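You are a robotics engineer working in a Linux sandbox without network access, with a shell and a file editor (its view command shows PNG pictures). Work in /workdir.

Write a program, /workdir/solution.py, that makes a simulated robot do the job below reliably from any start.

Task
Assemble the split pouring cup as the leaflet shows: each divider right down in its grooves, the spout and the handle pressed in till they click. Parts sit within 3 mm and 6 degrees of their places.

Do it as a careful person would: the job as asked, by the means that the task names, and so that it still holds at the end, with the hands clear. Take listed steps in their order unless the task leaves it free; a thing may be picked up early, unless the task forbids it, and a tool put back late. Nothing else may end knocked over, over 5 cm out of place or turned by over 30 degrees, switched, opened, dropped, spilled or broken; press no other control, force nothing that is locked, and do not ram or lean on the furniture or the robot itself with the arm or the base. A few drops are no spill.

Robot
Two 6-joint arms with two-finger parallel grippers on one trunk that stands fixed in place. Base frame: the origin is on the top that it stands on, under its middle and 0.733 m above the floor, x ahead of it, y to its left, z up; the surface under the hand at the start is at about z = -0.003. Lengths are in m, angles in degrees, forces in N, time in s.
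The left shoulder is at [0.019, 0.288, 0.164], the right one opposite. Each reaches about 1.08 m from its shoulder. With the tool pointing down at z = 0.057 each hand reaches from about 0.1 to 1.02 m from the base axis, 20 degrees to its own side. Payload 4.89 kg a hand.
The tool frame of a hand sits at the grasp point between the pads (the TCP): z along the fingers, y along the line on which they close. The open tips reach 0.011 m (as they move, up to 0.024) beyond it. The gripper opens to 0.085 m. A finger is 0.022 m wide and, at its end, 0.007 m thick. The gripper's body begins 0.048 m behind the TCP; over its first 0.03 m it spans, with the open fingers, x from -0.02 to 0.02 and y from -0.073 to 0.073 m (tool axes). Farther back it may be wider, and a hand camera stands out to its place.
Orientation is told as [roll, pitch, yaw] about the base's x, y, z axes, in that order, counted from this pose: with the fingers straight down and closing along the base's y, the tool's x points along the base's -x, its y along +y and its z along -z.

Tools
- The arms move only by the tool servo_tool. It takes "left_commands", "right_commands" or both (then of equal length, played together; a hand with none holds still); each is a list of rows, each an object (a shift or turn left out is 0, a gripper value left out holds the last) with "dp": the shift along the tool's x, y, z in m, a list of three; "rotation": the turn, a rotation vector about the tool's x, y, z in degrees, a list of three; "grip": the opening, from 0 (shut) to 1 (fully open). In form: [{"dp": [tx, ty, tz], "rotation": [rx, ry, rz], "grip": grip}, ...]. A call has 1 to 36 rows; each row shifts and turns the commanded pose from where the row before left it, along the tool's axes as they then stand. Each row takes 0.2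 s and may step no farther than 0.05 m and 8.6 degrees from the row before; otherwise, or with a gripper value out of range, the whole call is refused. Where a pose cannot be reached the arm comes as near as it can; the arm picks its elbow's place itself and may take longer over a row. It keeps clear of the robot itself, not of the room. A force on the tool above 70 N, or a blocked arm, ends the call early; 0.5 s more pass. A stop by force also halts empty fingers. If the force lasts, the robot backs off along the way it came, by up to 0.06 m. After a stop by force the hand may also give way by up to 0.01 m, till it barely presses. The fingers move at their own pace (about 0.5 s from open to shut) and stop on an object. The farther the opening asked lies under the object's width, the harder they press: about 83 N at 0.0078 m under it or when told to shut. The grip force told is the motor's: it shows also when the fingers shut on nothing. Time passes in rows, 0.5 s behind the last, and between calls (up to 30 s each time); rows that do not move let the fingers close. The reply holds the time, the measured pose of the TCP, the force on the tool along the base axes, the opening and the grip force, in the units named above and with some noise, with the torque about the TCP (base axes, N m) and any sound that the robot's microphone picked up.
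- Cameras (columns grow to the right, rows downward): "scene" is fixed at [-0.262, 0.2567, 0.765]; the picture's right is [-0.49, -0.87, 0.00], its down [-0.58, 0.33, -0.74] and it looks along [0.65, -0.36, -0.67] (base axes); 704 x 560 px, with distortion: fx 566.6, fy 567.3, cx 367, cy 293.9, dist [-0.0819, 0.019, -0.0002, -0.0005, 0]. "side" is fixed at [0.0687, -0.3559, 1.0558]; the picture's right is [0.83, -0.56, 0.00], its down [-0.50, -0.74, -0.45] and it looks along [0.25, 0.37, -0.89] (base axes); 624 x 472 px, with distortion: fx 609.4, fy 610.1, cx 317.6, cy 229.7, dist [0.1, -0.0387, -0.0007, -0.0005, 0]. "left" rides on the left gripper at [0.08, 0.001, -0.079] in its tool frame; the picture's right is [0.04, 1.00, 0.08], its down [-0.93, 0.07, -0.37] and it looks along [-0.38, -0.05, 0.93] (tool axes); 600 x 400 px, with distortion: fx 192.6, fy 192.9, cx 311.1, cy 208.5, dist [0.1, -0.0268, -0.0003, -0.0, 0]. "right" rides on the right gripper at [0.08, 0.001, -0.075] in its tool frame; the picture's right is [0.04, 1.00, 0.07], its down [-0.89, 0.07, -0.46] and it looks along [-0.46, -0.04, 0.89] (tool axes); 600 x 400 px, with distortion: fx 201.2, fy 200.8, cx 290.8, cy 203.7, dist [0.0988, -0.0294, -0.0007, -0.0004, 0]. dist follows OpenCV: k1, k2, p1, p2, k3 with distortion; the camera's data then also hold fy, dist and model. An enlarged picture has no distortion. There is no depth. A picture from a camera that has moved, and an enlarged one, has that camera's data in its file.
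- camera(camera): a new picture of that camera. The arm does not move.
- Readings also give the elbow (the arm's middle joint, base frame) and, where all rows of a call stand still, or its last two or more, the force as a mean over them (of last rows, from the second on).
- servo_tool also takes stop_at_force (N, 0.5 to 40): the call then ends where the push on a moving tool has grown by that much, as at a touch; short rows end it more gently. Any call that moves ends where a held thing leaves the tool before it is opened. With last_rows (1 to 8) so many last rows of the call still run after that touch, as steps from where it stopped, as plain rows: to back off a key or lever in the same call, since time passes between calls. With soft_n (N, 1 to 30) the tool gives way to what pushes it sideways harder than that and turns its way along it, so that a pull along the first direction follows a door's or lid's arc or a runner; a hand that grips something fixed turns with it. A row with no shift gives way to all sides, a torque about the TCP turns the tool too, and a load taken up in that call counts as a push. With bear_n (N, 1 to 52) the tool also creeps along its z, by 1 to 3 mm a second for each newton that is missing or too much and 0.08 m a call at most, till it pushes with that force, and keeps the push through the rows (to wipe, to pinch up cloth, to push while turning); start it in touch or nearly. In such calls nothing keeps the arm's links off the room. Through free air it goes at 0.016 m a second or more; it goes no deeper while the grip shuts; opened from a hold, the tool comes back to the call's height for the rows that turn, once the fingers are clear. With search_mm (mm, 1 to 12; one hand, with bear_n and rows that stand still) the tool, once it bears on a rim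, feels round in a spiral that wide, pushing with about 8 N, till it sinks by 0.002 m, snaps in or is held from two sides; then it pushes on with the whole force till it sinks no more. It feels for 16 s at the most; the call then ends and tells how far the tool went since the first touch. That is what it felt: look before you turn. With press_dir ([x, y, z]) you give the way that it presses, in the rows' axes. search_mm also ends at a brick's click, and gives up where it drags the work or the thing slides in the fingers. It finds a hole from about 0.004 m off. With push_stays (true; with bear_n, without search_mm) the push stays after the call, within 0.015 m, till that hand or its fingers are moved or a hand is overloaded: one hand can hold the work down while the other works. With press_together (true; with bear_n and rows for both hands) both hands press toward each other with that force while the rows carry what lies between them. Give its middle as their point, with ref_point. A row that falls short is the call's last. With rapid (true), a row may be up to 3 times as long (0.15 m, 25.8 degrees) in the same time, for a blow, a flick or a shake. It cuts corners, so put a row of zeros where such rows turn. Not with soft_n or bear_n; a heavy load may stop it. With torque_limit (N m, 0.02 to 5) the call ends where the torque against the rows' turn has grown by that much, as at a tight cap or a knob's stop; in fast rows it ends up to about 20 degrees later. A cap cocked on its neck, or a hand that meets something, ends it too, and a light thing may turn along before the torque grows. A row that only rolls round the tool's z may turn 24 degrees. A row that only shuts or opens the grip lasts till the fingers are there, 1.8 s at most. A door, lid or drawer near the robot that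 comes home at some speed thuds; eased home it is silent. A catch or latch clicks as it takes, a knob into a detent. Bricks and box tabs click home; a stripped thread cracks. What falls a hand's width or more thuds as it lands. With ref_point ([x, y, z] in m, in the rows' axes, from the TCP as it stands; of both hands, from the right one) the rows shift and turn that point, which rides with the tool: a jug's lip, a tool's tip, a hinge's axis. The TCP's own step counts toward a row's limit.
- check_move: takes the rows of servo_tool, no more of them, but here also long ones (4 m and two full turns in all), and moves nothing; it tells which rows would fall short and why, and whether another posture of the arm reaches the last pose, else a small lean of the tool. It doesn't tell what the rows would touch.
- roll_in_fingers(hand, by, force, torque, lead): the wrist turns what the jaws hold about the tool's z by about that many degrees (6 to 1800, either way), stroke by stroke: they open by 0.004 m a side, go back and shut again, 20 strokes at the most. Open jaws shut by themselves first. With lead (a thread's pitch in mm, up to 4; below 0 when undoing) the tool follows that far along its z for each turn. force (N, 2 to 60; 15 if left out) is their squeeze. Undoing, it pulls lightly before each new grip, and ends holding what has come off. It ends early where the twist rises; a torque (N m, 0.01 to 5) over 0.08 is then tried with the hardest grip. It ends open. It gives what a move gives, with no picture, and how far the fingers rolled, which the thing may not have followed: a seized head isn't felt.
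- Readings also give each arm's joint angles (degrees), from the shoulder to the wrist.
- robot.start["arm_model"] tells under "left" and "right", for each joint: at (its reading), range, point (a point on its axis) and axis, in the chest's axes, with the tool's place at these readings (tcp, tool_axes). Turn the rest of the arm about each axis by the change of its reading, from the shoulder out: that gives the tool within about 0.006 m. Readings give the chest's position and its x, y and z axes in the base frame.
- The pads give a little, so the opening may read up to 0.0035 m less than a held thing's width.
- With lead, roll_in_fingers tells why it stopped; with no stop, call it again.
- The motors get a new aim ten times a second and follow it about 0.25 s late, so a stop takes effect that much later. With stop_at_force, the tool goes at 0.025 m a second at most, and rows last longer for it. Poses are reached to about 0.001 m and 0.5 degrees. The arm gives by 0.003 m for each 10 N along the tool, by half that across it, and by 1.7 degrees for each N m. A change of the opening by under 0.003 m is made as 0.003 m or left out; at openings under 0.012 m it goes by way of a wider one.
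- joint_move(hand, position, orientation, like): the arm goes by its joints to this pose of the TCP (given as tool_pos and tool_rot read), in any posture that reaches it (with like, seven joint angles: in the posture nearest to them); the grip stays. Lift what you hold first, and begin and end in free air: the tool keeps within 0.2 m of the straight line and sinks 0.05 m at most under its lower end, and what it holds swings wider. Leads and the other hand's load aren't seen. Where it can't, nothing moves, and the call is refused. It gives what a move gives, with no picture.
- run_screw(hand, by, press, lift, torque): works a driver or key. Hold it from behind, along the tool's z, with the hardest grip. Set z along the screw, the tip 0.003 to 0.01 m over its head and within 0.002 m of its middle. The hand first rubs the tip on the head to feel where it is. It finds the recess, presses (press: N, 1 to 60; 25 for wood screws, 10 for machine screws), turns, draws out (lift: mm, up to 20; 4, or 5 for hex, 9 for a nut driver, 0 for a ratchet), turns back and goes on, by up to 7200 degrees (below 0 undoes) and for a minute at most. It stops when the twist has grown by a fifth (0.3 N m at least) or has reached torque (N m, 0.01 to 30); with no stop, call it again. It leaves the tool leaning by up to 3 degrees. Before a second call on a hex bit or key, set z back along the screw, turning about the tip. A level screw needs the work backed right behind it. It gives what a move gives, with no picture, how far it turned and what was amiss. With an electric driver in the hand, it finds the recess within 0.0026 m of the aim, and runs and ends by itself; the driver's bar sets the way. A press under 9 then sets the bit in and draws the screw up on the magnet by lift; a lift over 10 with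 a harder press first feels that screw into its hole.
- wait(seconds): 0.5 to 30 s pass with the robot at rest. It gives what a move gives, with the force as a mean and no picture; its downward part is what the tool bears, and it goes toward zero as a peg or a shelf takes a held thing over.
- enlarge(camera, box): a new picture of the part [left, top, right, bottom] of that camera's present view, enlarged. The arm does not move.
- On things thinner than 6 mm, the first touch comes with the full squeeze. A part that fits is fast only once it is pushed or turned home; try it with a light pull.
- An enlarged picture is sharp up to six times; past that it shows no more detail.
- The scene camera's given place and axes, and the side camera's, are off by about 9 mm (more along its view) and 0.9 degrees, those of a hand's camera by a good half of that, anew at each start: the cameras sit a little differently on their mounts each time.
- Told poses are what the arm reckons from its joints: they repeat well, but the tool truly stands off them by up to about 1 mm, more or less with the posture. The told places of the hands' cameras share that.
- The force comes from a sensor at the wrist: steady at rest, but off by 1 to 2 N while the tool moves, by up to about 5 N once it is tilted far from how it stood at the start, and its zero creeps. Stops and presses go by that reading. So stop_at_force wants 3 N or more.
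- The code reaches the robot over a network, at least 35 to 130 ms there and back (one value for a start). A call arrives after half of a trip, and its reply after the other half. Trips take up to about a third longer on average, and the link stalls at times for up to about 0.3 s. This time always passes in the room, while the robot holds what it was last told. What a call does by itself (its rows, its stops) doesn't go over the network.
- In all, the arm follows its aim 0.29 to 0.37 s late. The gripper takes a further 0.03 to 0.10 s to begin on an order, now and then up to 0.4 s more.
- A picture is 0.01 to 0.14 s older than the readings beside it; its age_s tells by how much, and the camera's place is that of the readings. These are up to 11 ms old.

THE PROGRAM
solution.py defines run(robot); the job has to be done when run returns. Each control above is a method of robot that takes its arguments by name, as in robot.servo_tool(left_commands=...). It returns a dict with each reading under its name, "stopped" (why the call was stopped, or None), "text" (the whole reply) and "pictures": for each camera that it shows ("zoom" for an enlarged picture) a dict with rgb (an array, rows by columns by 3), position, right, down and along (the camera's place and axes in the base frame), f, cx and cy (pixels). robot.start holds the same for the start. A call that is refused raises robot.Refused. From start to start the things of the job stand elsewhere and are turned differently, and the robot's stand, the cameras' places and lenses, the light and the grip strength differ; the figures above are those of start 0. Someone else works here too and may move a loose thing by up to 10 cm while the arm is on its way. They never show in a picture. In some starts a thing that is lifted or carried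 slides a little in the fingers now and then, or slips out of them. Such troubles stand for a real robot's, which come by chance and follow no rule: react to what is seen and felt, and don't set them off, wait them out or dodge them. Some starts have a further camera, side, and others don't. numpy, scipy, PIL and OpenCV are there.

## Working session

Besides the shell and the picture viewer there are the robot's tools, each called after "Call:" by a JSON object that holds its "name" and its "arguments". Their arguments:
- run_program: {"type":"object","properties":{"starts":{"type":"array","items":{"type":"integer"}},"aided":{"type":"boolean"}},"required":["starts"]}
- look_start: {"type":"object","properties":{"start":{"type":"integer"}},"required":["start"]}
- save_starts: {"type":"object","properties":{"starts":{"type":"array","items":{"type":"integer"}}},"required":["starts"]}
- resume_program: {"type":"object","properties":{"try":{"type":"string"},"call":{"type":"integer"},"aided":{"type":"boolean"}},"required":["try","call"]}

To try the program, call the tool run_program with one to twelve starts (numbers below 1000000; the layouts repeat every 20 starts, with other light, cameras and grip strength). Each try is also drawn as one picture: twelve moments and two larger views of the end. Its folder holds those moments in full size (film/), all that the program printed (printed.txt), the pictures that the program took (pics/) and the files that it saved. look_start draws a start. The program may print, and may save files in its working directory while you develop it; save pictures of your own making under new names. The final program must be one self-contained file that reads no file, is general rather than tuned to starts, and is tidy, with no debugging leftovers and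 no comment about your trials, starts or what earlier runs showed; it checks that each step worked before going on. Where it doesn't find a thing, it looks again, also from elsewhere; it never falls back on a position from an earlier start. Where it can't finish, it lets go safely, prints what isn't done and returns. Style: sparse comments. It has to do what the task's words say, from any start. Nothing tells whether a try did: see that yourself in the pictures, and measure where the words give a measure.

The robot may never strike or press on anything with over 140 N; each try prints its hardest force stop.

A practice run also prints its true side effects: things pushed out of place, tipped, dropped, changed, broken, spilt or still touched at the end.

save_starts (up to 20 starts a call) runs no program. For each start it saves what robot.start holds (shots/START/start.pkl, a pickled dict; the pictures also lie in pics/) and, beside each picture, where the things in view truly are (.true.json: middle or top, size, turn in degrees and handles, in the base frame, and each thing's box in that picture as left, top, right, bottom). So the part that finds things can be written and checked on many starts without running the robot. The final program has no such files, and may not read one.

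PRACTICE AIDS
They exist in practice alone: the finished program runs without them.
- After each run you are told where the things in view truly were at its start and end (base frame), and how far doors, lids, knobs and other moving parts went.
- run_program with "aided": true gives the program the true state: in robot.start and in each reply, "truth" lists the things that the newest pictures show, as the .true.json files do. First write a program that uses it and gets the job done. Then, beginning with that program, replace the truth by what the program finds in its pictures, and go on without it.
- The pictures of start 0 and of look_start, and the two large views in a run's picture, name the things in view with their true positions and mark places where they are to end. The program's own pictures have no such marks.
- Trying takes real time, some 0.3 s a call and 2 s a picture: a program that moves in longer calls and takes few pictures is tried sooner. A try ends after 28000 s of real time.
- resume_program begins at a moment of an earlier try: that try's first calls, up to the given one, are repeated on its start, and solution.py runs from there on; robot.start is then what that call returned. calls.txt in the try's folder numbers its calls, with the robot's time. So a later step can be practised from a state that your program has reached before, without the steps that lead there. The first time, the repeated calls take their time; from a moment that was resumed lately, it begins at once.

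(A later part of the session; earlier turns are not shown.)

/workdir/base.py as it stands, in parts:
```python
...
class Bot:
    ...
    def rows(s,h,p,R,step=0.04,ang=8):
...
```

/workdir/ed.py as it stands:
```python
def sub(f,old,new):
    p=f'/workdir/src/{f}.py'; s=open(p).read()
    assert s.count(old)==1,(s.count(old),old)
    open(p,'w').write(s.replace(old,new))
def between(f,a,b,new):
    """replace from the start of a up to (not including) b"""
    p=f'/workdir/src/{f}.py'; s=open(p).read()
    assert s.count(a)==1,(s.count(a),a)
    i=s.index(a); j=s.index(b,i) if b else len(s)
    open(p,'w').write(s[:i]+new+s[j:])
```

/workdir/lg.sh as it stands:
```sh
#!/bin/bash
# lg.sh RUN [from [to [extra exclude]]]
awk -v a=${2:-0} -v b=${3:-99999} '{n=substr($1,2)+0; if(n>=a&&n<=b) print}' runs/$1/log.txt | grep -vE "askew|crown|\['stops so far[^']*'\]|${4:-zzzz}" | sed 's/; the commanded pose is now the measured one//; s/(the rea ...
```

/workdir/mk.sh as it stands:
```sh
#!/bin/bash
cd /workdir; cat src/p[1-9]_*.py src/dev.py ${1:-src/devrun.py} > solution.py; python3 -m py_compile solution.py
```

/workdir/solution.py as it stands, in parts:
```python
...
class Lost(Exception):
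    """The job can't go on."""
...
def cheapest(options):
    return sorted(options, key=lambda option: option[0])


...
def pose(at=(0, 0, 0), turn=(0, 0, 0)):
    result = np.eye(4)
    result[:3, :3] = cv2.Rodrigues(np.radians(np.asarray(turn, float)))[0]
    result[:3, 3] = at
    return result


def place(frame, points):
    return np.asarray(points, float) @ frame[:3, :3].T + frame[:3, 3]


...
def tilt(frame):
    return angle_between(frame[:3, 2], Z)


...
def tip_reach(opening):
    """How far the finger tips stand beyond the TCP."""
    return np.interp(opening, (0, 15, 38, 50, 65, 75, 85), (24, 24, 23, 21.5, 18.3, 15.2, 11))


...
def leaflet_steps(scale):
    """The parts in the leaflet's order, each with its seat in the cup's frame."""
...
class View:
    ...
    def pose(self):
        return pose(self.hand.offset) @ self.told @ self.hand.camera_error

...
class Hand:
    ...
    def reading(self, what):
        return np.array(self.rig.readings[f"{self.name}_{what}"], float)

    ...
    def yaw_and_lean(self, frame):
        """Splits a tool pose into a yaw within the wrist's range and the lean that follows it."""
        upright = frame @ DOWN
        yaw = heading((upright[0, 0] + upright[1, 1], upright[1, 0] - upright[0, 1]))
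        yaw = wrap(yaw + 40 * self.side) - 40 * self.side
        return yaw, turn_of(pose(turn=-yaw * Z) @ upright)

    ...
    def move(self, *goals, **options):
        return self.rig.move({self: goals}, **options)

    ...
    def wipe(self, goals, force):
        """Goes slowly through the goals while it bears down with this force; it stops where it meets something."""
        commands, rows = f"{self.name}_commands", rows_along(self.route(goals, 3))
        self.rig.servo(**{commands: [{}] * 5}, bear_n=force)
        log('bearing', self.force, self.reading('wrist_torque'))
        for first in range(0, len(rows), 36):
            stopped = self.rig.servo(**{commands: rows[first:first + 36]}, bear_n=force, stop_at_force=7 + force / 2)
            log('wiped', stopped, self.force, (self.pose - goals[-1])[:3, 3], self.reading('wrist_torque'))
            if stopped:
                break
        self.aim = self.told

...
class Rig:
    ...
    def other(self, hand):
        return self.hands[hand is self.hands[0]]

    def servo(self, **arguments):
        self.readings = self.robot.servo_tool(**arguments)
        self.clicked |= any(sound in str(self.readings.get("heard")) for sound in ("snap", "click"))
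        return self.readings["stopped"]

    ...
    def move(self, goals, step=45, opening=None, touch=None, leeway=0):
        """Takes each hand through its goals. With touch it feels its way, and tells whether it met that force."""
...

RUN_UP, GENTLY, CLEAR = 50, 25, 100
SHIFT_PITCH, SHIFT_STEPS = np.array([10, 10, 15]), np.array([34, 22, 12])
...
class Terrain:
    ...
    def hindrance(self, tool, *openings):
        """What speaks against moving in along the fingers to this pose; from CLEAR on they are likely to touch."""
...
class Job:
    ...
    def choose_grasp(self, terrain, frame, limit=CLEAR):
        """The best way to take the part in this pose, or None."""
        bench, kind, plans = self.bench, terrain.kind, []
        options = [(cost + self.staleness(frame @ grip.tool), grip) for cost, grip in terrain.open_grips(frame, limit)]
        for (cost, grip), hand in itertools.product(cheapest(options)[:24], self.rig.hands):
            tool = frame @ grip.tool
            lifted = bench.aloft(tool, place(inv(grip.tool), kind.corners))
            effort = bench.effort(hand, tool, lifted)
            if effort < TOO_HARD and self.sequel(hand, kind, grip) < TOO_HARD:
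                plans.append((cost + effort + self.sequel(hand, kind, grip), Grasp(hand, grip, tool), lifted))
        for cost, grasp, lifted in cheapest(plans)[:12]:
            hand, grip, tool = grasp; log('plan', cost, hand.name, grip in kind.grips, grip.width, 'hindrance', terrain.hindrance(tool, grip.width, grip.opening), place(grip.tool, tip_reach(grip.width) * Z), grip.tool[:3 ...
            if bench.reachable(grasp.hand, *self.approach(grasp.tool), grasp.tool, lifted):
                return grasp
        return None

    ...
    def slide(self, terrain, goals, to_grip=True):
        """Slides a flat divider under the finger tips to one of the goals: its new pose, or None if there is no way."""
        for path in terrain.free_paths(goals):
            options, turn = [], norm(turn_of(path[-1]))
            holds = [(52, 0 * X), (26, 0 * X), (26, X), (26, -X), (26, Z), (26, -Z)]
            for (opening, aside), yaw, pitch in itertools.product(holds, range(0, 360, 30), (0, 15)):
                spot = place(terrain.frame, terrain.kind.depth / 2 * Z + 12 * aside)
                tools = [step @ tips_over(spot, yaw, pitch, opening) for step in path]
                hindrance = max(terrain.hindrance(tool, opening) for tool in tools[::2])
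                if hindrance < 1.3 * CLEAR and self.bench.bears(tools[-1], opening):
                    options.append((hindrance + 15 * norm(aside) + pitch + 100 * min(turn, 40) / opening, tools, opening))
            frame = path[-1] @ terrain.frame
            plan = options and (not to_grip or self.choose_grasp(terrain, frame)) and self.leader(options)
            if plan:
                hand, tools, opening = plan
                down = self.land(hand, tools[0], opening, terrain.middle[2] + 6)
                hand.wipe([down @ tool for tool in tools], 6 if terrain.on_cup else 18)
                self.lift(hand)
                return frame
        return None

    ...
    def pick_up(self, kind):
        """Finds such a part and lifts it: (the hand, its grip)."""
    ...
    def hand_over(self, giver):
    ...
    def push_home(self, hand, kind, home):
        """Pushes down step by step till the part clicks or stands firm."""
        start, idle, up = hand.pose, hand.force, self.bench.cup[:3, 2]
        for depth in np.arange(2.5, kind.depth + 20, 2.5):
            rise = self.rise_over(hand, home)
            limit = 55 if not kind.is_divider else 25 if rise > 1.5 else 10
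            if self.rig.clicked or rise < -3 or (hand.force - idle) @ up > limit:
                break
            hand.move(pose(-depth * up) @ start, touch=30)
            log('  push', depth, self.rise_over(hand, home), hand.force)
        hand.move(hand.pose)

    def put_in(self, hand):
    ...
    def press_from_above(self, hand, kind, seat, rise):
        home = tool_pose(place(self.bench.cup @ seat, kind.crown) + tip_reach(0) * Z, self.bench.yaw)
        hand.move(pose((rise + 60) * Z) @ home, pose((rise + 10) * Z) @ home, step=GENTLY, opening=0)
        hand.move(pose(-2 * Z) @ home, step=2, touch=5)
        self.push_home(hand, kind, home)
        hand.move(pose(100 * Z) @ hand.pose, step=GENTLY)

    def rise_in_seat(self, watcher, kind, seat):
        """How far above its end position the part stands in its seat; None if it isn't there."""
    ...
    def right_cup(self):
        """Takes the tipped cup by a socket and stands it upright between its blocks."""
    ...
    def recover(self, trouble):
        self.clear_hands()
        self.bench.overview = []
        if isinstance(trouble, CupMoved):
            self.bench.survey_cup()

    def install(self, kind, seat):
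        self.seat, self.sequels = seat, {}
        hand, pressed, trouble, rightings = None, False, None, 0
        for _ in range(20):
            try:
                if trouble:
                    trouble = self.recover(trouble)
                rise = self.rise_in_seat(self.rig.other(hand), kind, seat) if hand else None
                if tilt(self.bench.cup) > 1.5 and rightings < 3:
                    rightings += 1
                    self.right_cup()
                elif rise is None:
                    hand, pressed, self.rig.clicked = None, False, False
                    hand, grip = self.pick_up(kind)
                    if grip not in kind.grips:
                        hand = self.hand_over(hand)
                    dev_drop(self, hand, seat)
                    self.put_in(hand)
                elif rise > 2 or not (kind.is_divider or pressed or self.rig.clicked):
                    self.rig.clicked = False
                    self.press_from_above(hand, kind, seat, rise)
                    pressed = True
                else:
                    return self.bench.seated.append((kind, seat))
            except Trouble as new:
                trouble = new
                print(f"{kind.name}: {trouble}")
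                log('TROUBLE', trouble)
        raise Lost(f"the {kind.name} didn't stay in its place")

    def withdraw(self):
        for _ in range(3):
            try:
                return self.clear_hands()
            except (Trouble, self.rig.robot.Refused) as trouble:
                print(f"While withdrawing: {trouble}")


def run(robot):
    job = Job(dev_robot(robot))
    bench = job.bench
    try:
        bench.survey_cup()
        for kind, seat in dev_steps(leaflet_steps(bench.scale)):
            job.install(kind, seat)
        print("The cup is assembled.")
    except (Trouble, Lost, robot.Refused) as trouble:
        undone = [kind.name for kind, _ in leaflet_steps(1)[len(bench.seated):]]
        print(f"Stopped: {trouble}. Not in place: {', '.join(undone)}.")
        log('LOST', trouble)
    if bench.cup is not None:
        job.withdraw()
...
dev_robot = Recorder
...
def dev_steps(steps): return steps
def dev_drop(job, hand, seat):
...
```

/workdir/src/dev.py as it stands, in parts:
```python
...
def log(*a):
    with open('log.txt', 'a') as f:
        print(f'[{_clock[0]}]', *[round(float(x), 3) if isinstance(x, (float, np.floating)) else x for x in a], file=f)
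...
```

Call:
{"name": "run_program", "arguments": {"starts": [0,5,10,14,16,18]}}

```text
start 0: the program ran to its end; ended at 1602 s after 1021 calls; force stops 0; side effects: none; picture: runs/024_start0/film.png
truly, at the start (base frame, m): wide divider middle [0.382, -0.267, 0.06], turned -75.0 degrees; medium divider middle [0.285, 0.105, 0.06], turned -75.0 degrees; medium divider middle [0.399, -0.331, 0.06], turned -75.0 degrees; narrow divider middle [0.365, -0.204, 0.06], turned -75.0 degrees; narrow divider middle [0.268, 0.169, 0.06], turned -75.0 degrees; cup spout middle [0.274, -0.264, 0.048], turned -115.0 degrees; cup handle middle [0.16, 0.119, 0.052], turned -150.0 degrees; split cup leaflet middle [0.549, 0.01, 0.129], turned -75.0 degrees; split pouring cup middle [0.325, -0.048, 0.049], turned -165.0 degrees
truly, at the end (base frame, m): wide divider middle [0.325, -0.049, 0.06], turned -169.0 degrees; medium divider middle [0.34, -0.045, 0.06], turned -169.0 degrees; medium divider middle [0.309, -0.051, 0.06], turned -169.0 degrees; narrow divider middle [0.294, -0.054, 0.06], turned -169.0 degrees; narrow divider middle [0.355, -0.042, 0.06], turned 11.0 degrees; cup spout middle [0.338, -0.117, 0.082], turned -170.0 degrees; cup handle middle [0.311, 0.025, 0.062], turned -169.0 degrees
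wide divider: test drop at 0.72
wide divider: the grip missed
wide divider: stopped in row 4 (right hand): the held thing left the tool; the commanded pose is now the measured one
medium divider: test drop at 0.40
medium divider: the grip missed
medium divider: stopped in row 3 (right hand): the held thing left the tool; the commanded pose is now the measured one
medium divider: test drop at 0.11
narrow divider: test drop at 0.37
handle: test drop at 0.69
The cup is assembled.

start 5: the program ran to its end; ended at 1032 s after 724 calls; force stops 0; side effects: none; picture: runs/024_start5/film.png
truly, at the start (base frame, m): wide divider middle [0.278, -0.19, 0.055], turned -104.0 degrees; medium divider middle [0.373, 0.191, 0.055], turned -104.0 degrees; medium divider middle [0.262, -0.255, 0.055], turned -104.0 degrees; narrow divider middle [0.294, -0.124, 0.055], turned -104.0 degrees; narrow divider middle [0.389, 0.256, 0.055], turned -104.0 degrees; cup spout middle [0.184, -0.134, 0.043], turned -144.0 degrees; cup handle middle [0.268, 0.264, 0.047], turned -179.0 degrees; split cup leaflet middle [0.558, -0.021, 0.123], turned -104.0 degrees; split pouring cup middle [0.334, 0.034, 0.044], turned 166.0 degrees; split cup work board middle [0.306, 0.041, 0.03], turned -104.0 degrees
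truly, at the end (base frame, m): wide divider middle [0.334, 0.035, 0.055], turned 167.0 degrees; medium divider middle [0.319, 0.038, 0.055], turned 167.0 degrees; medium divider middle [0.35, 0.031, 0.055], turned 167.0 degrees; narrow divider middle [0.303, 0.041, 0.055], turned 167.0 degrees; narrow divider middle [0.365, 0.027, 0.055], turned 167.0 degrees; cup spout middle [0.319, -0.035, 0.078], turned 167.0 degrees; cup handle middle [0.351, 0.108, 0.057], turned 168.0 degrees
wide divider: test drop at 0.25
narrow divider: test drop at 0.20
narrow divider: stopped in row 3 (right hand): the held thing left the tool; the commanded pose is now the measured one
spout: test drop at 0.27
handle: test drop at 0.87
The cup is assembled.

start 10: the program ran to its end; ended at 1101 s after 726 calls; force stops 0; side effects: none; picture: runs/024_start10/film.png
truly, at the start (base frame, m): wide divider middle [0.407, -0.129, 0.063], turned -86.0 degrees; medium divider middle [0.377, 0.266, 0.063], turned -86.0 degrees; medium divider middle [0.412, -0.197, 0.063], turned -86.0 degrees; narrow divider middle [0.402, -0.062, 0.063], turned -86.0 degrees; narrow divider middle [0.371, 0.333, 0.063], turned -86.0 degrees; cup spout middle [0.299, -0.108, 0.051], turned -126.0 degrees; cup handle middle [0.253, 0.301, 0.055], turned -161.0 degrees; split cup leaflet middle [0.621, 0.119, 0.131], turned -86.0 degrees; split pouring cup middle [0.389, 0.101, 0.052], turned -176.0 degrees; split cup work board middle [0.36, 0.099, 0.038], turned -86.0 degrees
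truly, at the end (base frame, m): wide divider middle [0.39, 0.101, 0.063], turned 5.0 degrees; medium divider middle [0.374, 0.099, 0.063], turned 5.0 degrees; medium divider middle [0.406, 0.103, 0.063], turned 5.0 degrees; narrow divider middle [0.422, 0.104, 0.063], turned -175.0 degrees; narrow divider middle [0.358, 0.098, 0.063], turned -175.0 degrees; cup spout middle [0.397, 0.03, 0.086], turned -174.0 degrees; cup handle middle [0.383, 0.177, 0.065], turned -174.0 degrees
wide divider: test drop at 0.57
wide divider: the grip missed
wide divider: the grip missed
wide divider: stopped in row 3 (left hand): the held thing left the tool; the commanded pose is now the measured one
medium divider: stopped in row 7 (left hand): the held thing left the tool; the commanded pose is now the measured one
medium divider: test drop at 0.54
The cup is assembled.

start 14: the program ran to its end; ended at 984 s after 707 calls; force stops 0; side effects: none; picture: runs/024_start14/film.png
truly, at the start (base frame, m): wide divider middle [0.394, -0.229, 0.056], turned -85.0 degrees; medium divider middle [0.358, 0.151, 0.056], turned -85.0 degrees; medium divider middle [0.401, -0.293, 0.056], turned -85.0 degrees; narrow divider middle [0.388, -0.164, 0.056], turned -85.0 degrees; narrow divider middle [0.352, 0.216, 0.056], turned -85.0 degrees; cup spout middle [0.282, -0.2, 0.045], turned 55.0 degrees; cup handle middle [0.238, 0.185, 0.048], turned -160.0 degrees; split cup leaflet middle [0.604, 0.017, 0.126], turned -85.0 degrees; split pouring cup middle [0.373, -0.005, 0.046], turned -175.0 degrees; split cup work board middle [0.345, -0.008, 0.032], turned -85.0 degrees
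truly, at the end (base frame, m): wide divider middle [0.374, -0.005, 0.056], turned -178.0 degrees; medium divider middle [0.389, -0.005, 0.056], turned -178.0 degrees; medium divider middle [0.358, -0.006, 0.056], turned -178.0 degrees; narrow divider middle [0.343, -0.007, 0.056], turned 2.0 degrees; narrow divider middle [0.405, -0.005, 0.056], turned -178.0 degrees; cup spout middle [0.376, -0.074, 0.078], turned -178.0 degrees; cup handle middle [0.371, 0.068, 0.058], turned -177.0 degrees
wide divider: test drop at 0.93
medium divider: test drop at 0.53
narrow divider: test drop at 0.67
spout: test drop at 0.32
The cup is assembled.

start 16: the program ran to its end; ended at 1269 s after 823 calls; force stops 0; side effects: none; picture: runs/024_start16/film.png
truly, at the start (base frame, m): wide divider middle [0.415, -0.218, 0.059], turned -82.0 degrees; medium divider middle [0.365, 0.158, 0.059], turned -82.0 degrees; medium divider middle [0.424, -0.283, 0.059], turned -82.0 degrees; narrow divider middle [0.407, -0.154, 0.059], turned -82.0 degrees; narrow divider middle [0.357, 0.223, 0.059], turned -82.0 degrees; cup spout middle [0.31, -0.202, 0.047], turned -122.0 degrees; cup handle middle [0.245, 0.187, 0.051], turned -157.0 degrees; split cup leaflet middle [0.621, 0.023, 0.129], turned -82.0 degrees; split pouring cup middle [0.386, 0.003, 0.048], turned -172.0 degrees; split cup work board middle [0.358, 0.0, 0.034], turned -82.0 degrees
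truly, at the end (base frame, m): wide divider middle [0.387, 0.003, 0.059], turned 9.0 degrees; medium divider middle [0.402, 0.005, 0.059], turned 9.0 degrees; medium divider middle [0.371, 0.001, 0.059], turned -171.0 degrees; narrow divider middle [0.356, -0.001, 0.059], turned 9.0 degrees; narrow divider middle [0.416, 0.008, 0.059], turned -171.0 degrees; cup spout middle [0.397, -0.065, 0.081], turned -171.0 degrees; cup handle middle [0.374, 0.076, 0.061], turned -171.0 degrees
wide divider: test drop at 0.83
medium divider: test drop at 0.83
medium divider: stopped in row 3 (right hand): the held thing left the tool; the commanded pose is now the measured one
medium divider: test drop at 0.46
narrow divider: test drop at 0.88
narrow divider: stopped in row 3 (left hand): the held thing left the tool; the commanded pose is now the measured one
spout: test drop at 0.91
The cup is assembled.

start 18: the program ran to its end; ended at 1593 s after 1021 calls; force stops 0; side effects: none; picture: runs/024_start18/film.png
truly, at the start (base frame, m): wide divider middle [0.275, -0.186, 0.058], turned -104.0 degrees; medium divider middle [0.37, 0.195, 0.058], turned -104.0 degrees; medium divider middle [0.259, -0.251, 0.058], turned -104.0 degrees; narrow divider middle [0.291, -0.121, 0.058], turned -104.0 degrees; narrow divider middle [0.386, 0.26, 0.058], turned -104.0 degrees; cup spout middle [0.175, -0.12, 0.046], turned 36.0 degrees; cup handle middle [0.265, 0.268, 0.05], turned -179.0 degrees; split cup leaflet middle [0.555, -0.018, 0.126], turned -104.0 degrees; split pouring cup middle [0.331, 0.038, 0.047], turned 166.0 degrees; split cup work board middle [0.303, 0.045, 0.032], turned -104.0 degrees
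truly, at the end (base frame, m): wide divider middle [0.339, 0.038, 0.058], turned 166.0 degrees; medium divider middle [0.355, 0.034, 0.058], turned 166.0 degrees; medium divider middle [0.324, 0.042, 0.058], turned 166.0 degrees; narrow divider middle [0.309, 0.046, 0.058], turned -14.0 degrees; narrow divider middle [0.37, 0.03, 0.058], turned -14.0 degrees; cup spout middle [0.322, -0.031, 0.08], turned 165.0 degrees; cup handle middle [0.357, 0.112, 0.06], turned 167.0 degrees
wide divider: test drop at 0.55
wide divider: stopped in row 3 (right hand): the held thing left the tool; the commanded pose is now the measured one
medium divider: test drop at 0.52
medium divider: the medium divider sticks
medium divider: the medium divider sticks
medium divider: test drop at 0.10
narrow divider: test drop at 0.89
narrow divider: the grip missed
narrow divider: stopped in row 9 (left hand): the held thing left the tool; the commanded pose is now the measured one
narrow divider: stopped in row 3 (left hand): the held thing left the tool; the commanded pose is now the measured one
narrow divider: stopped in row 3 (left hand): the held thing left the tool; the commanded pose is now the measured one
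handle: test drop at 0.70
The cup is assembled.
```

```bash
cd /workdir && for r in 0 5 10 16 18; do echo "== $r"; ./lg.sh 024_start$r 0 99999 "push|lumps|pre |cup moved|held [a-z]* [lr]|released|SHORT" | grep -B7 -E "TROUBLE (stopped|the grip|the medium)" | grep -vE "^\[[0-9]+\] >>" | sed -E 's/([0-9]{2})\.[0-9]+/\1/g' | cut -c1-120; done
```

```text
== 0
[113] slide 247 [-242 -87 37] 0000000000111000000000000000000000
[113] slide 247 [-287 84 -142] 00000000001110000000000000000000000
[113] slide 248 [-272 27 37] 0000000000111000000000000000000000
[113] plan 250 right False 71 hindrance 0.0 [ 41 -10 35] [ 0.34 -0.94 0. ] (14, ([ 0.12, 20, 0. ]))
[114] touch 50 right 67 (104, ([0., 0., 0.])) [104 -63 30] [-175 -49 30 ]
[120] touched True -7.376 41
[122] gripped right 25 29 [ 0.2 0.3 13] 1.2
[122] TROUBLE the grip missed
--
[375] slide 270 [-239 -108 49] 000000000011011000000000000000000
[375] slide 270 [-284 63 -130] 0000000000110110000000000000000000
[375] slide 270 [-261 -22 49] 000000000011011000000000000000000
[375] plan 250 right False 71 hindrance 0.0 [ 41 -10 35] [ 0.34 -0.94 0. ] (14, ([-0.12, 20, 0. ]))
[376] touch 52 right 55 (104, ([ 0., 0., -0.])) [112 -48 30] [-175 -49 30 ]
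[384] touched True -7.518 41
[386] gripped right 22 29 [-2.3 -0.9 14] 1.5
[386] TROUBLE the grip missed
== 5
== 10
[54] TROUBLE test drop at 0.57
[67] seated wide left [0. 0.] d [ -0.9 13 -24] r [-0.1 2.2 6.6]
[82] find wide right [1. 0.34] d [ 9.8 -115 16] r [54 83 44]
[84] find wide right [0.82 0.72 0.96] d [ 10 -117 16. ] r [56. 76 56]
[84] terrain False 17 False
[84] plan 403 left False 30 hindrance 0.0 [ 0. -3.76 85] [ 0. -0.94 -0.34] (1.4849359766968178, ([-17, 19, 0. ]))
[92] gripped left 21 30 [0. 0.1 0.7] 0.9
[92] TROUBLE the grip missed
[114] find wide right [0.81 0.11] d [ 11 -148 -3.8] r [ 3.8 87 6.6]
[116] find wide right [0.82 0.74 0.99] d [ 10 -117 15] r [55 76 56]
[116] terrain False 17 False
[116] plan 523 left False 30 hindrance 0.0 [ 0. -3.76 85] [ 0. -0.94 -0.34] (1.4849332656467595, ([-18, 19, -0. ]))
[124] gripped left 22 30 [0.7 3.5 5.7] 0.4
[124] TROUBLE the grip missed
== 16
== 18
[215] seated medium right [0. 0.] d [ -0.7 -11 -21] r [ 0.4 -1.1 38. ]
[230] find medium right [0.63 0.94] d [ 16 -190 34] r [104 38 104]
[232] find medium right [0.76 0.74 0.96] d [ 16 -190 34] r [104 37 104]
[232] terrain False 50 False
[232] plan 632 left False 72 hindrance 100 [36 -5.64 36] [-0.34 -0.94 0. ] (76, ([ -0.01, -30, 0. ]))
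[242] gripped left 72 72 [-9.3 2.4 5.5] 42
[242] way out [ 77 -19 0.02]
[243] TROUBLE the medium sticks
[265] find medium right [0.56 0.95] d [ 17 -190. 35] r [107 34 107]
[267] find medium right [0.76 0.57 0.97] d [ 17 -190 34] r [-31 85 -30]
[267] terrain False 50 False
[267] plan 653 left False 72 hindrance 112 [-32 15 36] [0.34 0.94 0. ] (76, ([ -0.13, -30 , -0. ]))
[276] gripped left 72 72 [0.8 1.3 1.5] 41
[276] way out [ 5.84 24 30]
[277] TROUBLE the medium sticks
--
[558] terrain False 71 True
[558] plan 287 left False 2.417 hindrance 0.0 [-20 0. 19] [0.64 0. 0.77] (-88, ([18, -0.22, 0. ]))
[567] gripped left 3.3 2.417 [-5.1 0.6 0.6] 37
[567] way out [-25 -0.72 75]
[568] meeting 198 232 (-105, ([ 1.93, -70, -0. ])) (77, array([ -2.19, -70, 0. ]))
[575] meet narrow right [0.68 0.82 0.96] d [ 7.4 -3. -3.5] r [ 1.1 3.4 -0.4]
[579] gripped right 0.0 2.417 [ 0.7 -1. 1.2] 30
[579] TROUBLE the grip missed
```

```bash
cd /workdir && for r in 0 5 10 16 18; do echo "== $r"; ./lg.sh 024_start$r 0 99999 "push|lumps|pre |cup moved|released|SHORT|>>|slide" | grep -B4 -E "TROUBLE (stopped)" | sed -E 's/([0-9]{2})\.[0-9]+/\1/g' | cut -c1-100; done
```

```text
== 0
[146] plan 250 right False 71 hindrance 0.0 [ 41 -10 35] [ 0.34 -0.94 0. ] (14, ([ 0.14, 20, 0. ]))
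[147] touch 50 right 67 (104, ([0., 0., 0.])) [104 -63 30] [-175 -49 30 ]
[153] touched True -7.408 41
[155] gripped right 29 29 [0.3 1.4 9.4] 24
[156] TROUBLE stopped in row 4 (right hand): the held thing left the tool
--
[410] plan 248 left False 71 hindrance 0.0 [-28 16. 35] [0. 1. 0.] (14, ([-0.3 , 0.83, -0. ]))
[412] touch 52 right 55 (104, ([ 0., 0., -0.])) [113 -48 30] [-175 -19 30 ]
[418] touched True -7.373 41
[420] gripped right 29 29 [0. 2.1 9.2] 23
[421] TROUBLE stopped in row 3 (right hand): the held thing left the tool
== 5
[334] bearing [-0.3 -0.9 15] [-0.05 0.05 0.01]
[335] wiped None [ 4.1 -2.7 19] [161 -37 -0.6 ] [-0.06 0. 0.07]
[336] wiped None [ 5.3 0. 19. ] [83 -4.15 -0.4 ] [-0.09 0.15 0.09]
[337] wiped None [ 5.5 -0.8 17] [ 2.52 -0.25 -0.5 ] [-0.18 0.09 0.04]
[338] TROUBLE stopped in row 3 (right hand): the held thing left the tool
== 10
[185] touched True -7.619 52
[186] bearing [-1.9 -0.1 16] [0.03 0.13 0.02]
[187] wiped None [ 4.5 -2.8 16] [ 10 -12 -0.7 ] [-0.08 0.1 -0.05]
[188] wiped None [ 3.3 -5.8 17. ] [ 1.4 -2.92 -0.8 ] [-0.31 0.09 0.01]
[189] TROUBLE stopped in row 3 (left hand): the held thing left the tool
--
[281] terrain True 88 False
[281] plan 82 left True 2.445 hindrance 0 [ 0. 0. 76] [ 0. 0. -1.] (4.462676647345944, ([-1.55, -0.1
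[290] gripped left 2.4 2.445 [ 0.9 -0.7 0.5] 74
[290] way out [ 0. 0. 25.]
[291] TROUBLE stopped in row 7 (left hand): the held thing left the tool
== 16
[201] touch 133 right -60 (15, ([0., 0., 0.])) [ -94 -120 30] [-173 -96 30]
[209] touched True -7.367 52
[210] bearing [-1.5 -2.2 17] [0. 0.05 0. ]
[211] wiped None [ 1.6 -3.1 21] [ 1.84 -1.04 -0.4 ] [-0.31 -0.01 -0.09]
[212] TROUBLE stopped in row 3 (right hand): the held thing left the tool
--
[577] touched True -6.321 26
[578] bearing [-4. 2.9 18] [0.05 0.14 0.02]
[579] wiped None [ 2.9 4. 18] [70 15 -0.6 ] [ 0.06 -0.02 0.06]
[580] wiped None [ 3.6 -1.2 17] [ 3.02 -2.91 -0.5 ] [ 0.09 -0.17 -0.06]
[581] TROUBLE stopped in row 3 (left hand): the held thing left the tool
== 18
[96] touched True -7.691 52
[97] bearing [-3.7 -2. 18] [0.09 0.04 0.05]
[98] wiped None [ 2.3 -3.8 17] [ 13 -15 0.1 ] [0.1 0.03 0.15]
[99] wiped None [ 2.5 -4.5 19] [ 1.42 -0.77 -0.2 ] [-0.02 -0.03 0.09]
[100] TROUBLE stopped in row 3 (right hand): the held thing left the tool
--
[611] terrain False 89 False
[611] plan 212 left False 2.417 hindrance 0.0 [-15 0. 10] [1. 0. 0.] (-13, ([-0.23, 0.23, -0. ]))
[620] gripped left 2.3 2.417 [ 0.1 0.1 -1.2] 37
[620] way out [ 0.04 0.16 40. ]
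[621] TROUBLE stopped in row 9 (left hand): the held thing left the tool
--
[646] touch 195 left -90 (-0.21833246990843236, ([ 0., 0., -0.])) [-130 -39 32] [-179 -39 32]
[654] touched True -6.708 26
[655] bearing [-2. 4.6 19] [0.06 0.16 0.04]
[656] wiped None [ 1.6 -1.5 19. ] [ 1.64 -2.3 -0.3 ] [ 0.04 0.06 -0.24]
[657] TROUBLE stopped in row 3 (left hand): the held thing left the tool
--
[683] touch 51 left -23 (-23, ([ 0., 0., -0.])) [-179 -39 30] [-179 -39 30]
[689] touched True -7.756 52
[690] bearing [-1.7 1.7 15] [-0.02 0.04 0.03]
[691] wiped None [-2.2 2.3 18] [ 0.44 0.1 -0.3 ] [0. 0.04 0.04]
[692] TROUBLE stopped in row 3 (left hand): the held thing left the tool
```

```bash
cd /workdir && cat runs/*/printed.txt | grep -E "^(wide|medium|narrow|spout|handle|Stopped|While)" | sed -E 's/row [0-9]+/row N/; s/at 0\.[0-9]+//; s/(wide|medium|narrow) divider/divider/g; s/(left|right) hand/hand/' | cut -c1-110 | sort | uniq -c | sort -rn | head -40; grep -l "has moved" runs/*/printed.txt; python3 -m pyflakes --version; python3 -c "import pylint" ; python3 --version
```

```text
     45 divider: test drop 
     29 divider: stopped in row N (hand): the held thing left the tool; the commanded pose is now the measured one
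     17 divider: the fingers met something on their way
     13 spout: test drop 
     13 handle: test drop 
     13 divider: the cup isn't where it was
      7 divider: the grip missed
      5 divider: the divider isn't seen in the hand
      5 divider: the cup wasn't found
      4 divider: the finger tips didn't get down beside the part
      3 spout: an arm fell short of its aim
      3 divider: the divider sticks
      3 divider: an arm fell short of its aim
      3 Stopped: the divider can't be gripped where it lies. Not in place: divider, divider, divider, divider, divider
      2 spout: the finger tips didn't land where they should
      2 divider: stopped in row N (hand): the force on the tool passed its limit at 75 N (the readings are from after 
      2 Stopped: the divider didn't stay in its place. Not in place: divider, divider, divider, divider, divider, spou
      2 Stopped: no handle was found. Not in place: handle.
      1 spoutscene [430, 276, 520, 366] (563, 704, 3) 3524.2 -323.9 111.7 ['stopped', 'text', '6.22 times; it has an f
      1 spout: stopped in row N (hand): the held thing left the tool; the commanded pose is now the measured one
      1 handlescene [262, 416, 352, 506] (563, 704, 3) 3450.1 721.9 -745.5 ['stopped', 'text', '6.09 times; it has an 
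      1 handle: the handle sticks
      1 handle: the handle doesn't go in
      1 divider: the divider has moved
      1 divider: stopped in row N (hand): the force on the tool passed its limit at 77 N (the readings are from after 
      1 divider: stopped in row N (hand): the force on the tool passed its limit at 70 N (the readings are from after 
      1 Stopped: the spout can't be gripped where it lies. Not in place: spout, handle.
      1 Stopped: the spout can't be gripped where it lies.
      1 Stopped: the divider didn't stay in its place. Not in place: divider, spout, handle.
      1 Stopped: the divider can't be gripped where it lies. Not in place: divider, spout, handle.
      1 Stopped: the divider can't be gripped where it lies. Not in place: divider, divider, spout, handle.
      1 Stopped: stopped in row N (hand): the held thing left the tool; the commanded pose is now the measured one.
      1 Stopped: no spout was found. Not in place: spout, handle.
      1 Stopped: no divider was found. Not in place: divider, divider, divider, spout, handle.
runs/019_start18/printed.txt
Python 3.13.15
python3.13: No module named pyflakes
Traceback (most recent call last):
  File "<string>", line 1, in <module>
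    import pylint
ModuleNotFoundError: No module named 'pylint'
```

```bash
cd /workdir && for d in runs/02[2-4]_*; do echo -n "$(basename $d):$(grep -c "snap" $d/log.txt) "; done; echo; grep -h "heard" runs/02[1-4]_*/log.txt | sed -E "s/.*(heard: [a-z, ]+).*/\1/" | sort | uniq -c; echo; grep -hE "seated (spout|handle)" runs/02[2-4]_*/log.txt | python3 -c "
import sys,re,numpy as np
R={'spout':[],'handle':[]}
for l in sys.stdin:
    m=re.search(r'seated (\w+) \w+ \[(.*?)\] d \[(.*?)\]',l); s=np.array(m[2].split(),float); d=np.array(m[3].split(),float)
    if s.mean()>.35 and abs(d).max()<8: R[m[1]].append(d[2])
for k,v in R.items(): print(k,sorted(v))
"
grep -hE "seated .* divider" runs/02[2-4]_*/log.txt | python3 -c "
import sys,re,numpy as np
v=[]
for l in sys.stdin:
    m=re.search(r'seated (\w+) divider \w+ \[(.*?)\] d \[(.*?)\]',l); s=np.array(m[2].split(),float); d=np.array(m[3].split(),float)
    if s.mean()>.35 and abs(d).max()<8: v.append(d[2])
print(len(v),np.percentile(v,[0,5,50,95,100]))
"
python3 - <<'E'
import re,glob,numpy as np
F=[]
for f in glob.glob('/workdir/runs/02[1-4]_*/log.txt'):
    L=open(f).read().split('\n')
    for i,l in enumerate(L):
        if 'snap' in l:
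            P=[x for x in L[max(0,i-3):i+2] if 'push' in x]
            F.append(max(float(re.findall(r'[-\d.]+',x)[-1]) for x in P) if P else 0)
print(np.sort(F))
E
```

```text
022_start100:2 022_start105:2 022_start110:2 022_start111:2 022_start112:2 022_start113:2 022_start114:2 022_start115:2 022_start116:2 022_start117:2 022_start118:2 022_start119:2 023_start12:2 023_start13:2 023_start2:2 023_start3:2 023_start6:2 023_start8:2 024_start0:2 024_start10:2 024_start14:2 024_start16:2 024_start18:2 024_start5:2 
     66 heard: snap
     27 heard: thud

spout [np.float64(-0.3), np.float64(-0.2), np.float64(0.1), np.float64(0.1), np.float64(0.2), np.float64(0.3), np.float64(0.3), np.float64(0.3), np.float64(0.3), np.float64(0.3), np.float64(0.3), np.float64(0.4), np.float64(0.4), np.float64(0.4), np.float64(0.5), np.float64(0.5), np.float64(0.5), np.float64(0.5), np.float64(0.5), np.float64(0.6), np.float64(0.6), np.float64(0.7), np.float64(0.8), np.float64(0.9), np.float64(1.6), np.float64(1.7), np.float64(1.8), np.float64(1.8), np.float64(2.0)]
handle [np.float64(-0.1), np.float64(0.1), np.float64(0.1), np.float64(0.2), np.float64(0.2), np.float64(0.2), np.float64(0.2), np.float64(0.2), np.float64(0.2), np.float64(0.3), np.float64(0.3), np.float64(0.3), np.float64(0.3), np.float64(0.4), np.float64(0.4), np.float64(0.4), np.float64(0.4), np.float64(0.4), np.float64(0.5), np.float64(0.5), np.float64(0.5), np.float64(0.6), np.float64(0.6), np.float64(0.7)]
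90 [-0.1  0.1  0.4  0.8  0.9]
[ 0.   0.   0.   0.   9.1  9.8  9.9 10.3 10.6 10.6 10.7 10.8 11.1 11.5
 11.5 12.  12.6 13.1 14.  14.3 15.6 15.6 15.9 16.1 16.1 16.1 16.2 16.3
 16.6 19.5 19.5 19.8 20.  20.4 20.6 20.7 20.9 22.3 24.2 24.5 24.8 26.7
 27.8 27.8 27.9 28.3 28.4 28.4 29.2 29.2 31.1 34.3 34.9 38.2 38.5 43.
 44.2 44.8 45.  47.7 48.  48.2 48.2 53.  54.  54.8]
```

```bash
cd /workdir && python3 - <<'E'
import re,glob,numpy as np
for f in sorted(glob.glob('/workdir/runs/0[12]*_*/log.txt')):
    L=open(f).read().split('\n')
    for i,l in enumerate(L):
        if 'snap' in l:
            P=[x for x in L[max(0,i-3):i+2] if 'push' in x]
            if P and max(float(re.findall(r'[-\d.]+',x)[-1]) for x in P)>46:
                print(f.split('/')[-2], ' | '.join(re.sub(r'\s+',' ',x)[:60] for x in L[i-2:i+2]))
E
for d in runs/02[2-4]_*; do grep -B14 -E "seated spout .* (1\.[5-9]|2\. ?)\] r" $d/log.txt | grep -E "push|down|seated|gripped" | tail -3 | sed "s|^|$(basename $d) |" | cut -c1-130; done
```

```text
021_start108 [343] push 17.5 0.03 [-2.4 -5.3 39.3] | [344] push 20.0 -0.17 [-3.3 -6.5 44.5] | [345] >> 463.8 ['heard: snap'] | [345] push 22.5 -1.37 [-4.4 -7.3 47.7]
022_start105 [348] push 20.0 -0.691 [-5.9 -5.6 40.8] | [349] push 22.5 -1.591 [-5. -6.2 44.9] | [350] >> 477.7 ['heard: snap'] | [350] push 25.0 -2.991 [-6.3 -6.4 48.2]
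022_start117 [397] push 17.5 1.403 [-6.9 7.2 44. ] | [398] push 20.0 1.303 [-8. 7.9 48.7] | [399] >> 533.5 ['heard: snap'] | [399] push 22.5 0.503 [-8.7 8.4 54. ]
022_start118 [428] push 17.5 0.728 [-6.1 8.5 44.8] | [429] push 20.0 0.328 [-6.4 10.3 49.3] | [430] >> 572.9 ['heard: snap'] | [430] push 22.5 -0.672 [-5.4 14.1 53. ]
023_start3 [138] push 15.0 -0.088 [-4.5 -6.7 36.6] | [139] push 17.5 -0.188 [-5.9 -9.9 41.8] | [140] >> 192.6 ['heard: snap'] | [140] push 20.0 -1.088 [ -7.7 -10.7 48.2]
024_start14 [687] push 17.5 1.097 [-6.2 6.8 43.7] | [688] push 20.0 1.097 [-7.7 10.3 49.4] | [689] >> 958.6 ['heard: snap'] | [689] push 22.5 -0.103 [-6.9 12.1 54.8]
024_start5 [589] push 15.0 0.072 [-2.2 -6.3 35.8] | [590] push 17.5 -0.028 [-3.2 -7.3 41.3] | [591] >> 849.4 ['heard: snap'] | [591] push 20.0 -1.028 [-5.9 -9. 48. ]
023_start12 [51] gripped right 39.8 39.426 [-0.1  0.4  0.1] 61.0
023_start12 [68] seated spout left [0.   0.07] d [-0.8 -3.1  2. ] r [ 1.4 -9.1 17. ]
023_start3 [97] gripped right 2.7 2.729 [-0.4 -0.2  1.1] 45.3
023_start3 [119] down 0 1.665 [-0.3 -0.6  1.8]
023_start3 [130] seated spout left [0.88 0.98] d [-0.7  0.1  1.8] r [ 0.7 -0.1  0.4]
023_start6 [93] gripped left 2.7 2.913 [-0.8 -0.3  2.6] 67.9
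023_start6 [120] down 0 1.8 [-0.8  0.   1.9]
023_start6 [131] seated spout right [0.89 0.96] d [-0.3 -0.2  2. ] r [ 0.  -0.3 -0.2]
023_start8 [143] gripped left 2.9 2.787 [-0.1 -1.4  1.7] 72.0
023_start8 [169] down 0 2.065 [ 0.3 -0.2  1.2]
023_start8 [180] seated spout right [0.98 0.96] d [0.3 0.1 1.6] r [ 0.  -0.  -0.2]
024_start16 [720] gripped right 2.9 2.731 [-0.4  0.7  0.1] 30.6
024_start16 [743] down 0 1.59 [ 0.3 -0.6  1.8]
024_start16 [754] seated spout left [0.8  0.96] d [0.1 0.2 1.7] r [ 0.5 -0.1 -0.2]
024_start5 [542] gripped right 2.7 2.823 [-0.7 -4.   1.9] 25.6
024_start5 [569] down 0 1.612 [0.6 0.2 2.2]
024_start5 [581] seated spout left [0.82 0.99] d [-0.2  0.9  1.8] r [ 0.4 -0.2  0.4]
```

```bash
cd /workdir && python3 - <<'E'
from ed import *
sub('p8_job',"""                hand.wipe([down @ tool for tool in tools], 6 if terrain.on_cup else 18)
""","""                hand.wipe([down @ tool for tool in tools], 6 if terrain.on_cup else 18)
                hand.move(pose(15 * Z) @ hand.pose, opening=opening + 5)
""")
sub('p8_job',"""        for cost, grasp, lifted in cheapest(plans)[:12]:
            hand, grip, tool = grasp; log('plan', cost, hand.name, grip in kind.grips, grip.width, 'hindrance', terrain.hindrance(tool, grip.width, grip.opening), place(grip.tool, tip_reach(grip.width) * Z), grip.tool[:3, 2], hand.yaw_and_lean(tool))
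""","""        for _, grasp, lifted in cheapest(plans)[:12]:
            dev_plan(_, terrain, *grasp)
""")
open('src/dev.py','a').write("""def dev_plan(cost, terrain, hand, grip, tool):
    log('plan', cost, hand.name, grip in terrain.kind.grips, grip.width, 'hindrance', terrain.hindrance(tool, grip.width, grip.opening), place(grip.tool, tip_reach(grip.width) * Z), grip.tool[:3, 2], hand.yaw_and_lean(tool))
""")
sub('p8_job',"limit = 55 if","limit = 57 if")
between('p8_job',"    def install(self","    def withdraw",'''    def install(self, kind, seat):
        self.seat, self.sequels = seat, {}
        hand, trouble, presses, rightings = None, None, 0, 0
        for _ in range(20):
            try:
                if trouble:
                    self.recover(trouble)
                    trouble = None
                rise = self.rise_in_seat(self.rig.other(hand), kind, seat) if hand else None
                click_due = not (kind.is_divider or self.rig.clicked)
                if tilt(self.bench.cup) > 1.5 and rightings < 3:
                    rightings += 1
                    self.right_cup()
                elif rise is None:
                    hand, presses, self.rig.clicked = None, 0, False
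                    hand, grip = self.pick_up(kind)
                    if grip not in kind.grips:
                        hand = self.hand_over(hand)
                    dev_drop(self, hand, seat)
                    self.put_in(hand)
                elif rise > 2 or (click_due and presses < 2):
                    self.rig.clicked = False
                    self.press_from_above(hand, kind, seat, rise)
                    presses += 1
                else:
                    if click_due:
                        print(f"The {kind.name} is pressed down, but no click was heard.")
                    self.bench.seated.append((kind, seat))
                    return
            except (Trouble, self.rig.robot.Refused) as new:
                trouble = new
                print(f"{kind.name}: {trouble}")
                log('TROUBLE', trouble)
        raise Lost(f"the {kind.name} didn't stay in its place")

''')
sub('p5_robot',"""            stopped = self.rig.servo(**{commands: rows[first:first + 36]}, bear_n=force, stop_at_force=7 + force / 2)
            log('wiped', stopped, self.force, (self.pose - goals[-1])[:3, 3], self.reading('wrist_torque'))
            if stopped:
                break
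""","""            if self.rig.servo(**{commands: rows[first:first + 36]}, bear_n=force, stop_at_force=7 + force / 2):
                break
        log('wiped', self.force, (self.pose - goals[-1])[:3, 3], self.reading('wrist_torque'))
""")
sub('p7_terrain',"RUN_UP, GENTLY, CLEAR =","# ---------------------------------------------------------------- the room round a part\n\nRUN_UP, GENTLY, CLEAR =")
E
cat > mkfinal.py <<'E'
import glob,re,ast,collections
s=''.join(open(f).read() for f in sorted(glob.glob('/workdir/src/p[1-9]_*.py')))
s=''.join(l for l in s.splitlines(True) if not re.match(r'\s+(log|dev_\w+)\(',l))
s=s.replace('dev_robot(robot)','robot').replace('dev_steps(leaflet_steps(bench.scale))','leaflet_steps(bench.scale)')
assert 'dev_' not in s and not re.search(r'(?<![.\w])log\(',s)
s=s.rstrip()+'\n'
open('/workdir/solution.py','w').write(s)
tree=ast.parse(s)
words=collections.Counter(re.findall(r'[A-Za-z_]\w*',s))
loads={n.id for n in ast.walk(tree) if isinstance(n,ast.Name) and isinstance(n.ctx,ast.Load)}|{n.attr for n in ast.walk(tree) if isinstance(n,ast.Attribute) and isinstance(n.ctx,ast.Load)}
for n in ast.walk(tree):
    if isinstance(n,(ast.FunctionDef,ast.ClassDef)) and n.name not in loads and not n.name.startswith('__') and n.name!='run': print('unused def',n.name)
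    if isinstance(n,ast.alias) and (n.asname or n.name) not in loads: print('unused import',n.name)
    if isinstance(n,ast.Attribute) and isinstance(n.ctx,ast.Store) and n.attr not in loads: print('unused attr',n.attr)
    if isinstance(n,ast.Name) and isinstance(n.ctx,ast.Store) and n.id not in loads and n.id!='_': print('unused name',n.id)
    if isinstance(n,ast.FunctionDef):
        L={m.id for m in ast.walk(n) if isinstance(m,ast.Name) and isinstance(m.ctx,ast.Load)}
        S={m.id for m in ast.walk(n) if isinstance(m,ast.Name) and isinstance(m.ctx,ast.Store)}|{a.arg for a in n.args.args}
        if S-L-{'_','self'}: print('unused in',n.name,S-L-{'_','self'})
print(len(s.splitlines()),'lines; long:',[(i+1,len(l)) for i,l in enumerate(s.splitlines()) if len(l)>120])
E
python3 mkfinal.py
```

```text
1689 lines; long: [(149, 121), (222, 124), (243, 121), (282, 122), (284, 122), (487, 124), (923, 122), (959, 121), (1008, 121), (1071, 125), (1165, 122), (1304, 122), (1365, 122), (1393, 125), (1396, 126), (1452, 125), (1492, 121)]
```

```bash
cd /workdir && awk 'length>120 {print FILENAME": "$0}' src/p[1-9]_*.py | grep -vE ":\s+(log|dev_\w+)\("
```

```text
src/p2_shapes.py:                             (hole * across, 54.3, -Y), (hole * across, 61.5, Y), (hole, inside, X), (-hole, inside, -X)):
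src/p2_shapes.py:     return [Grip(pinch, scale, *way) for pinch in pinches for way in itertools.product(pinch.depths, pinch.leans, (0, 180))]
src/p2_shapes.py:         self.grips = [grip for grip in grips_at(pinches, scale) if lowest_point(grip.tool, grip.width) > self.depth - 45]
src/p2_shapes.py:     pinches = [Pinch((2, 0, 10.5), Y, -Z, 37.9, (6,), leans, cost) for leans, cost in (((-15, 0, 15), 0), ((30, 45), 40))]
src/p2_shapes.py:     spares = [Pinch((0, 0, -14), across, Z, width, (5, 2), range(-90, 91, 15)) for across, width in ((X, 5.6), (Y, 15.1))]
src/p3_view.py:         tipped = max((fit_cup(views, guess, scale, (4, 2.5, 1.5, 0.8), X + Y) for guess in guesses), key=lambda fit: fit[1])
src/p6_bench.py:         return place(self.board, self.scale * box((BOARD_FRONT + 8, BOARD_BACK - 8), (8 - BOARD_SIDE, BOARD_SIDE - 8), 0))
src/p6_bench.py:         self.rig.move({hand: [pose(max(345 - height(hand.pose), 0) * Z) @ hand.pose] for hand in self.hands}, opening=85)
src/p6_bench.py:         pieces = [np.maximum(piece, (-np.inf, -np.inf, height(self.cup) - 5)) for piece in pieces + self.seated_pieces()]
src/p6_bench.py:             tools = [hand.looking_from(place(pose(above, yaw * Z), (4 * pitch - back, hand.side * aside, pitch)), yaw, pitch)
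src/p7_terrain.py:         points = np.vstack([place(tool @ pose(-back * Z), gripper_points(*openings)) for back in (0, RUN_UP / 3, RUN_UP)])
src/p8_job.py:             ways = [self.seating(hand, kind, held)] if grip in kind.grips else self.meetings(hand, kind, held, grip.width)
src/p8_job.py:                     options.append((hindrance + 15 * norm(aside) + pitch + 100 * min(turn, 40) / opening, tools, opening))
src/p8_job.py:                 tools = [pose(t * way) @ tips_over(spot, yaw + turn, pitch, opening) for t in np.linspace(0, length + 10, 7)]
src/p8_job.py:                     options.append((cost + hindrance ** 2 / 40 + pitch + self.staleness(tools[0]), tools, pose(length * way)))
src/p8_job.py:             grasp = self.misses < 2 and self.choose_grasp(terrain, terrain.frame, CLEAR * (1.3 if terrain.slope > 25 else 1))
src/p8_job.py:             if effort < TOO_HARD and self.rig.can_move({giver: [frame @ inv(held)], taker: posts + [frame @ grip.tool]}):
```

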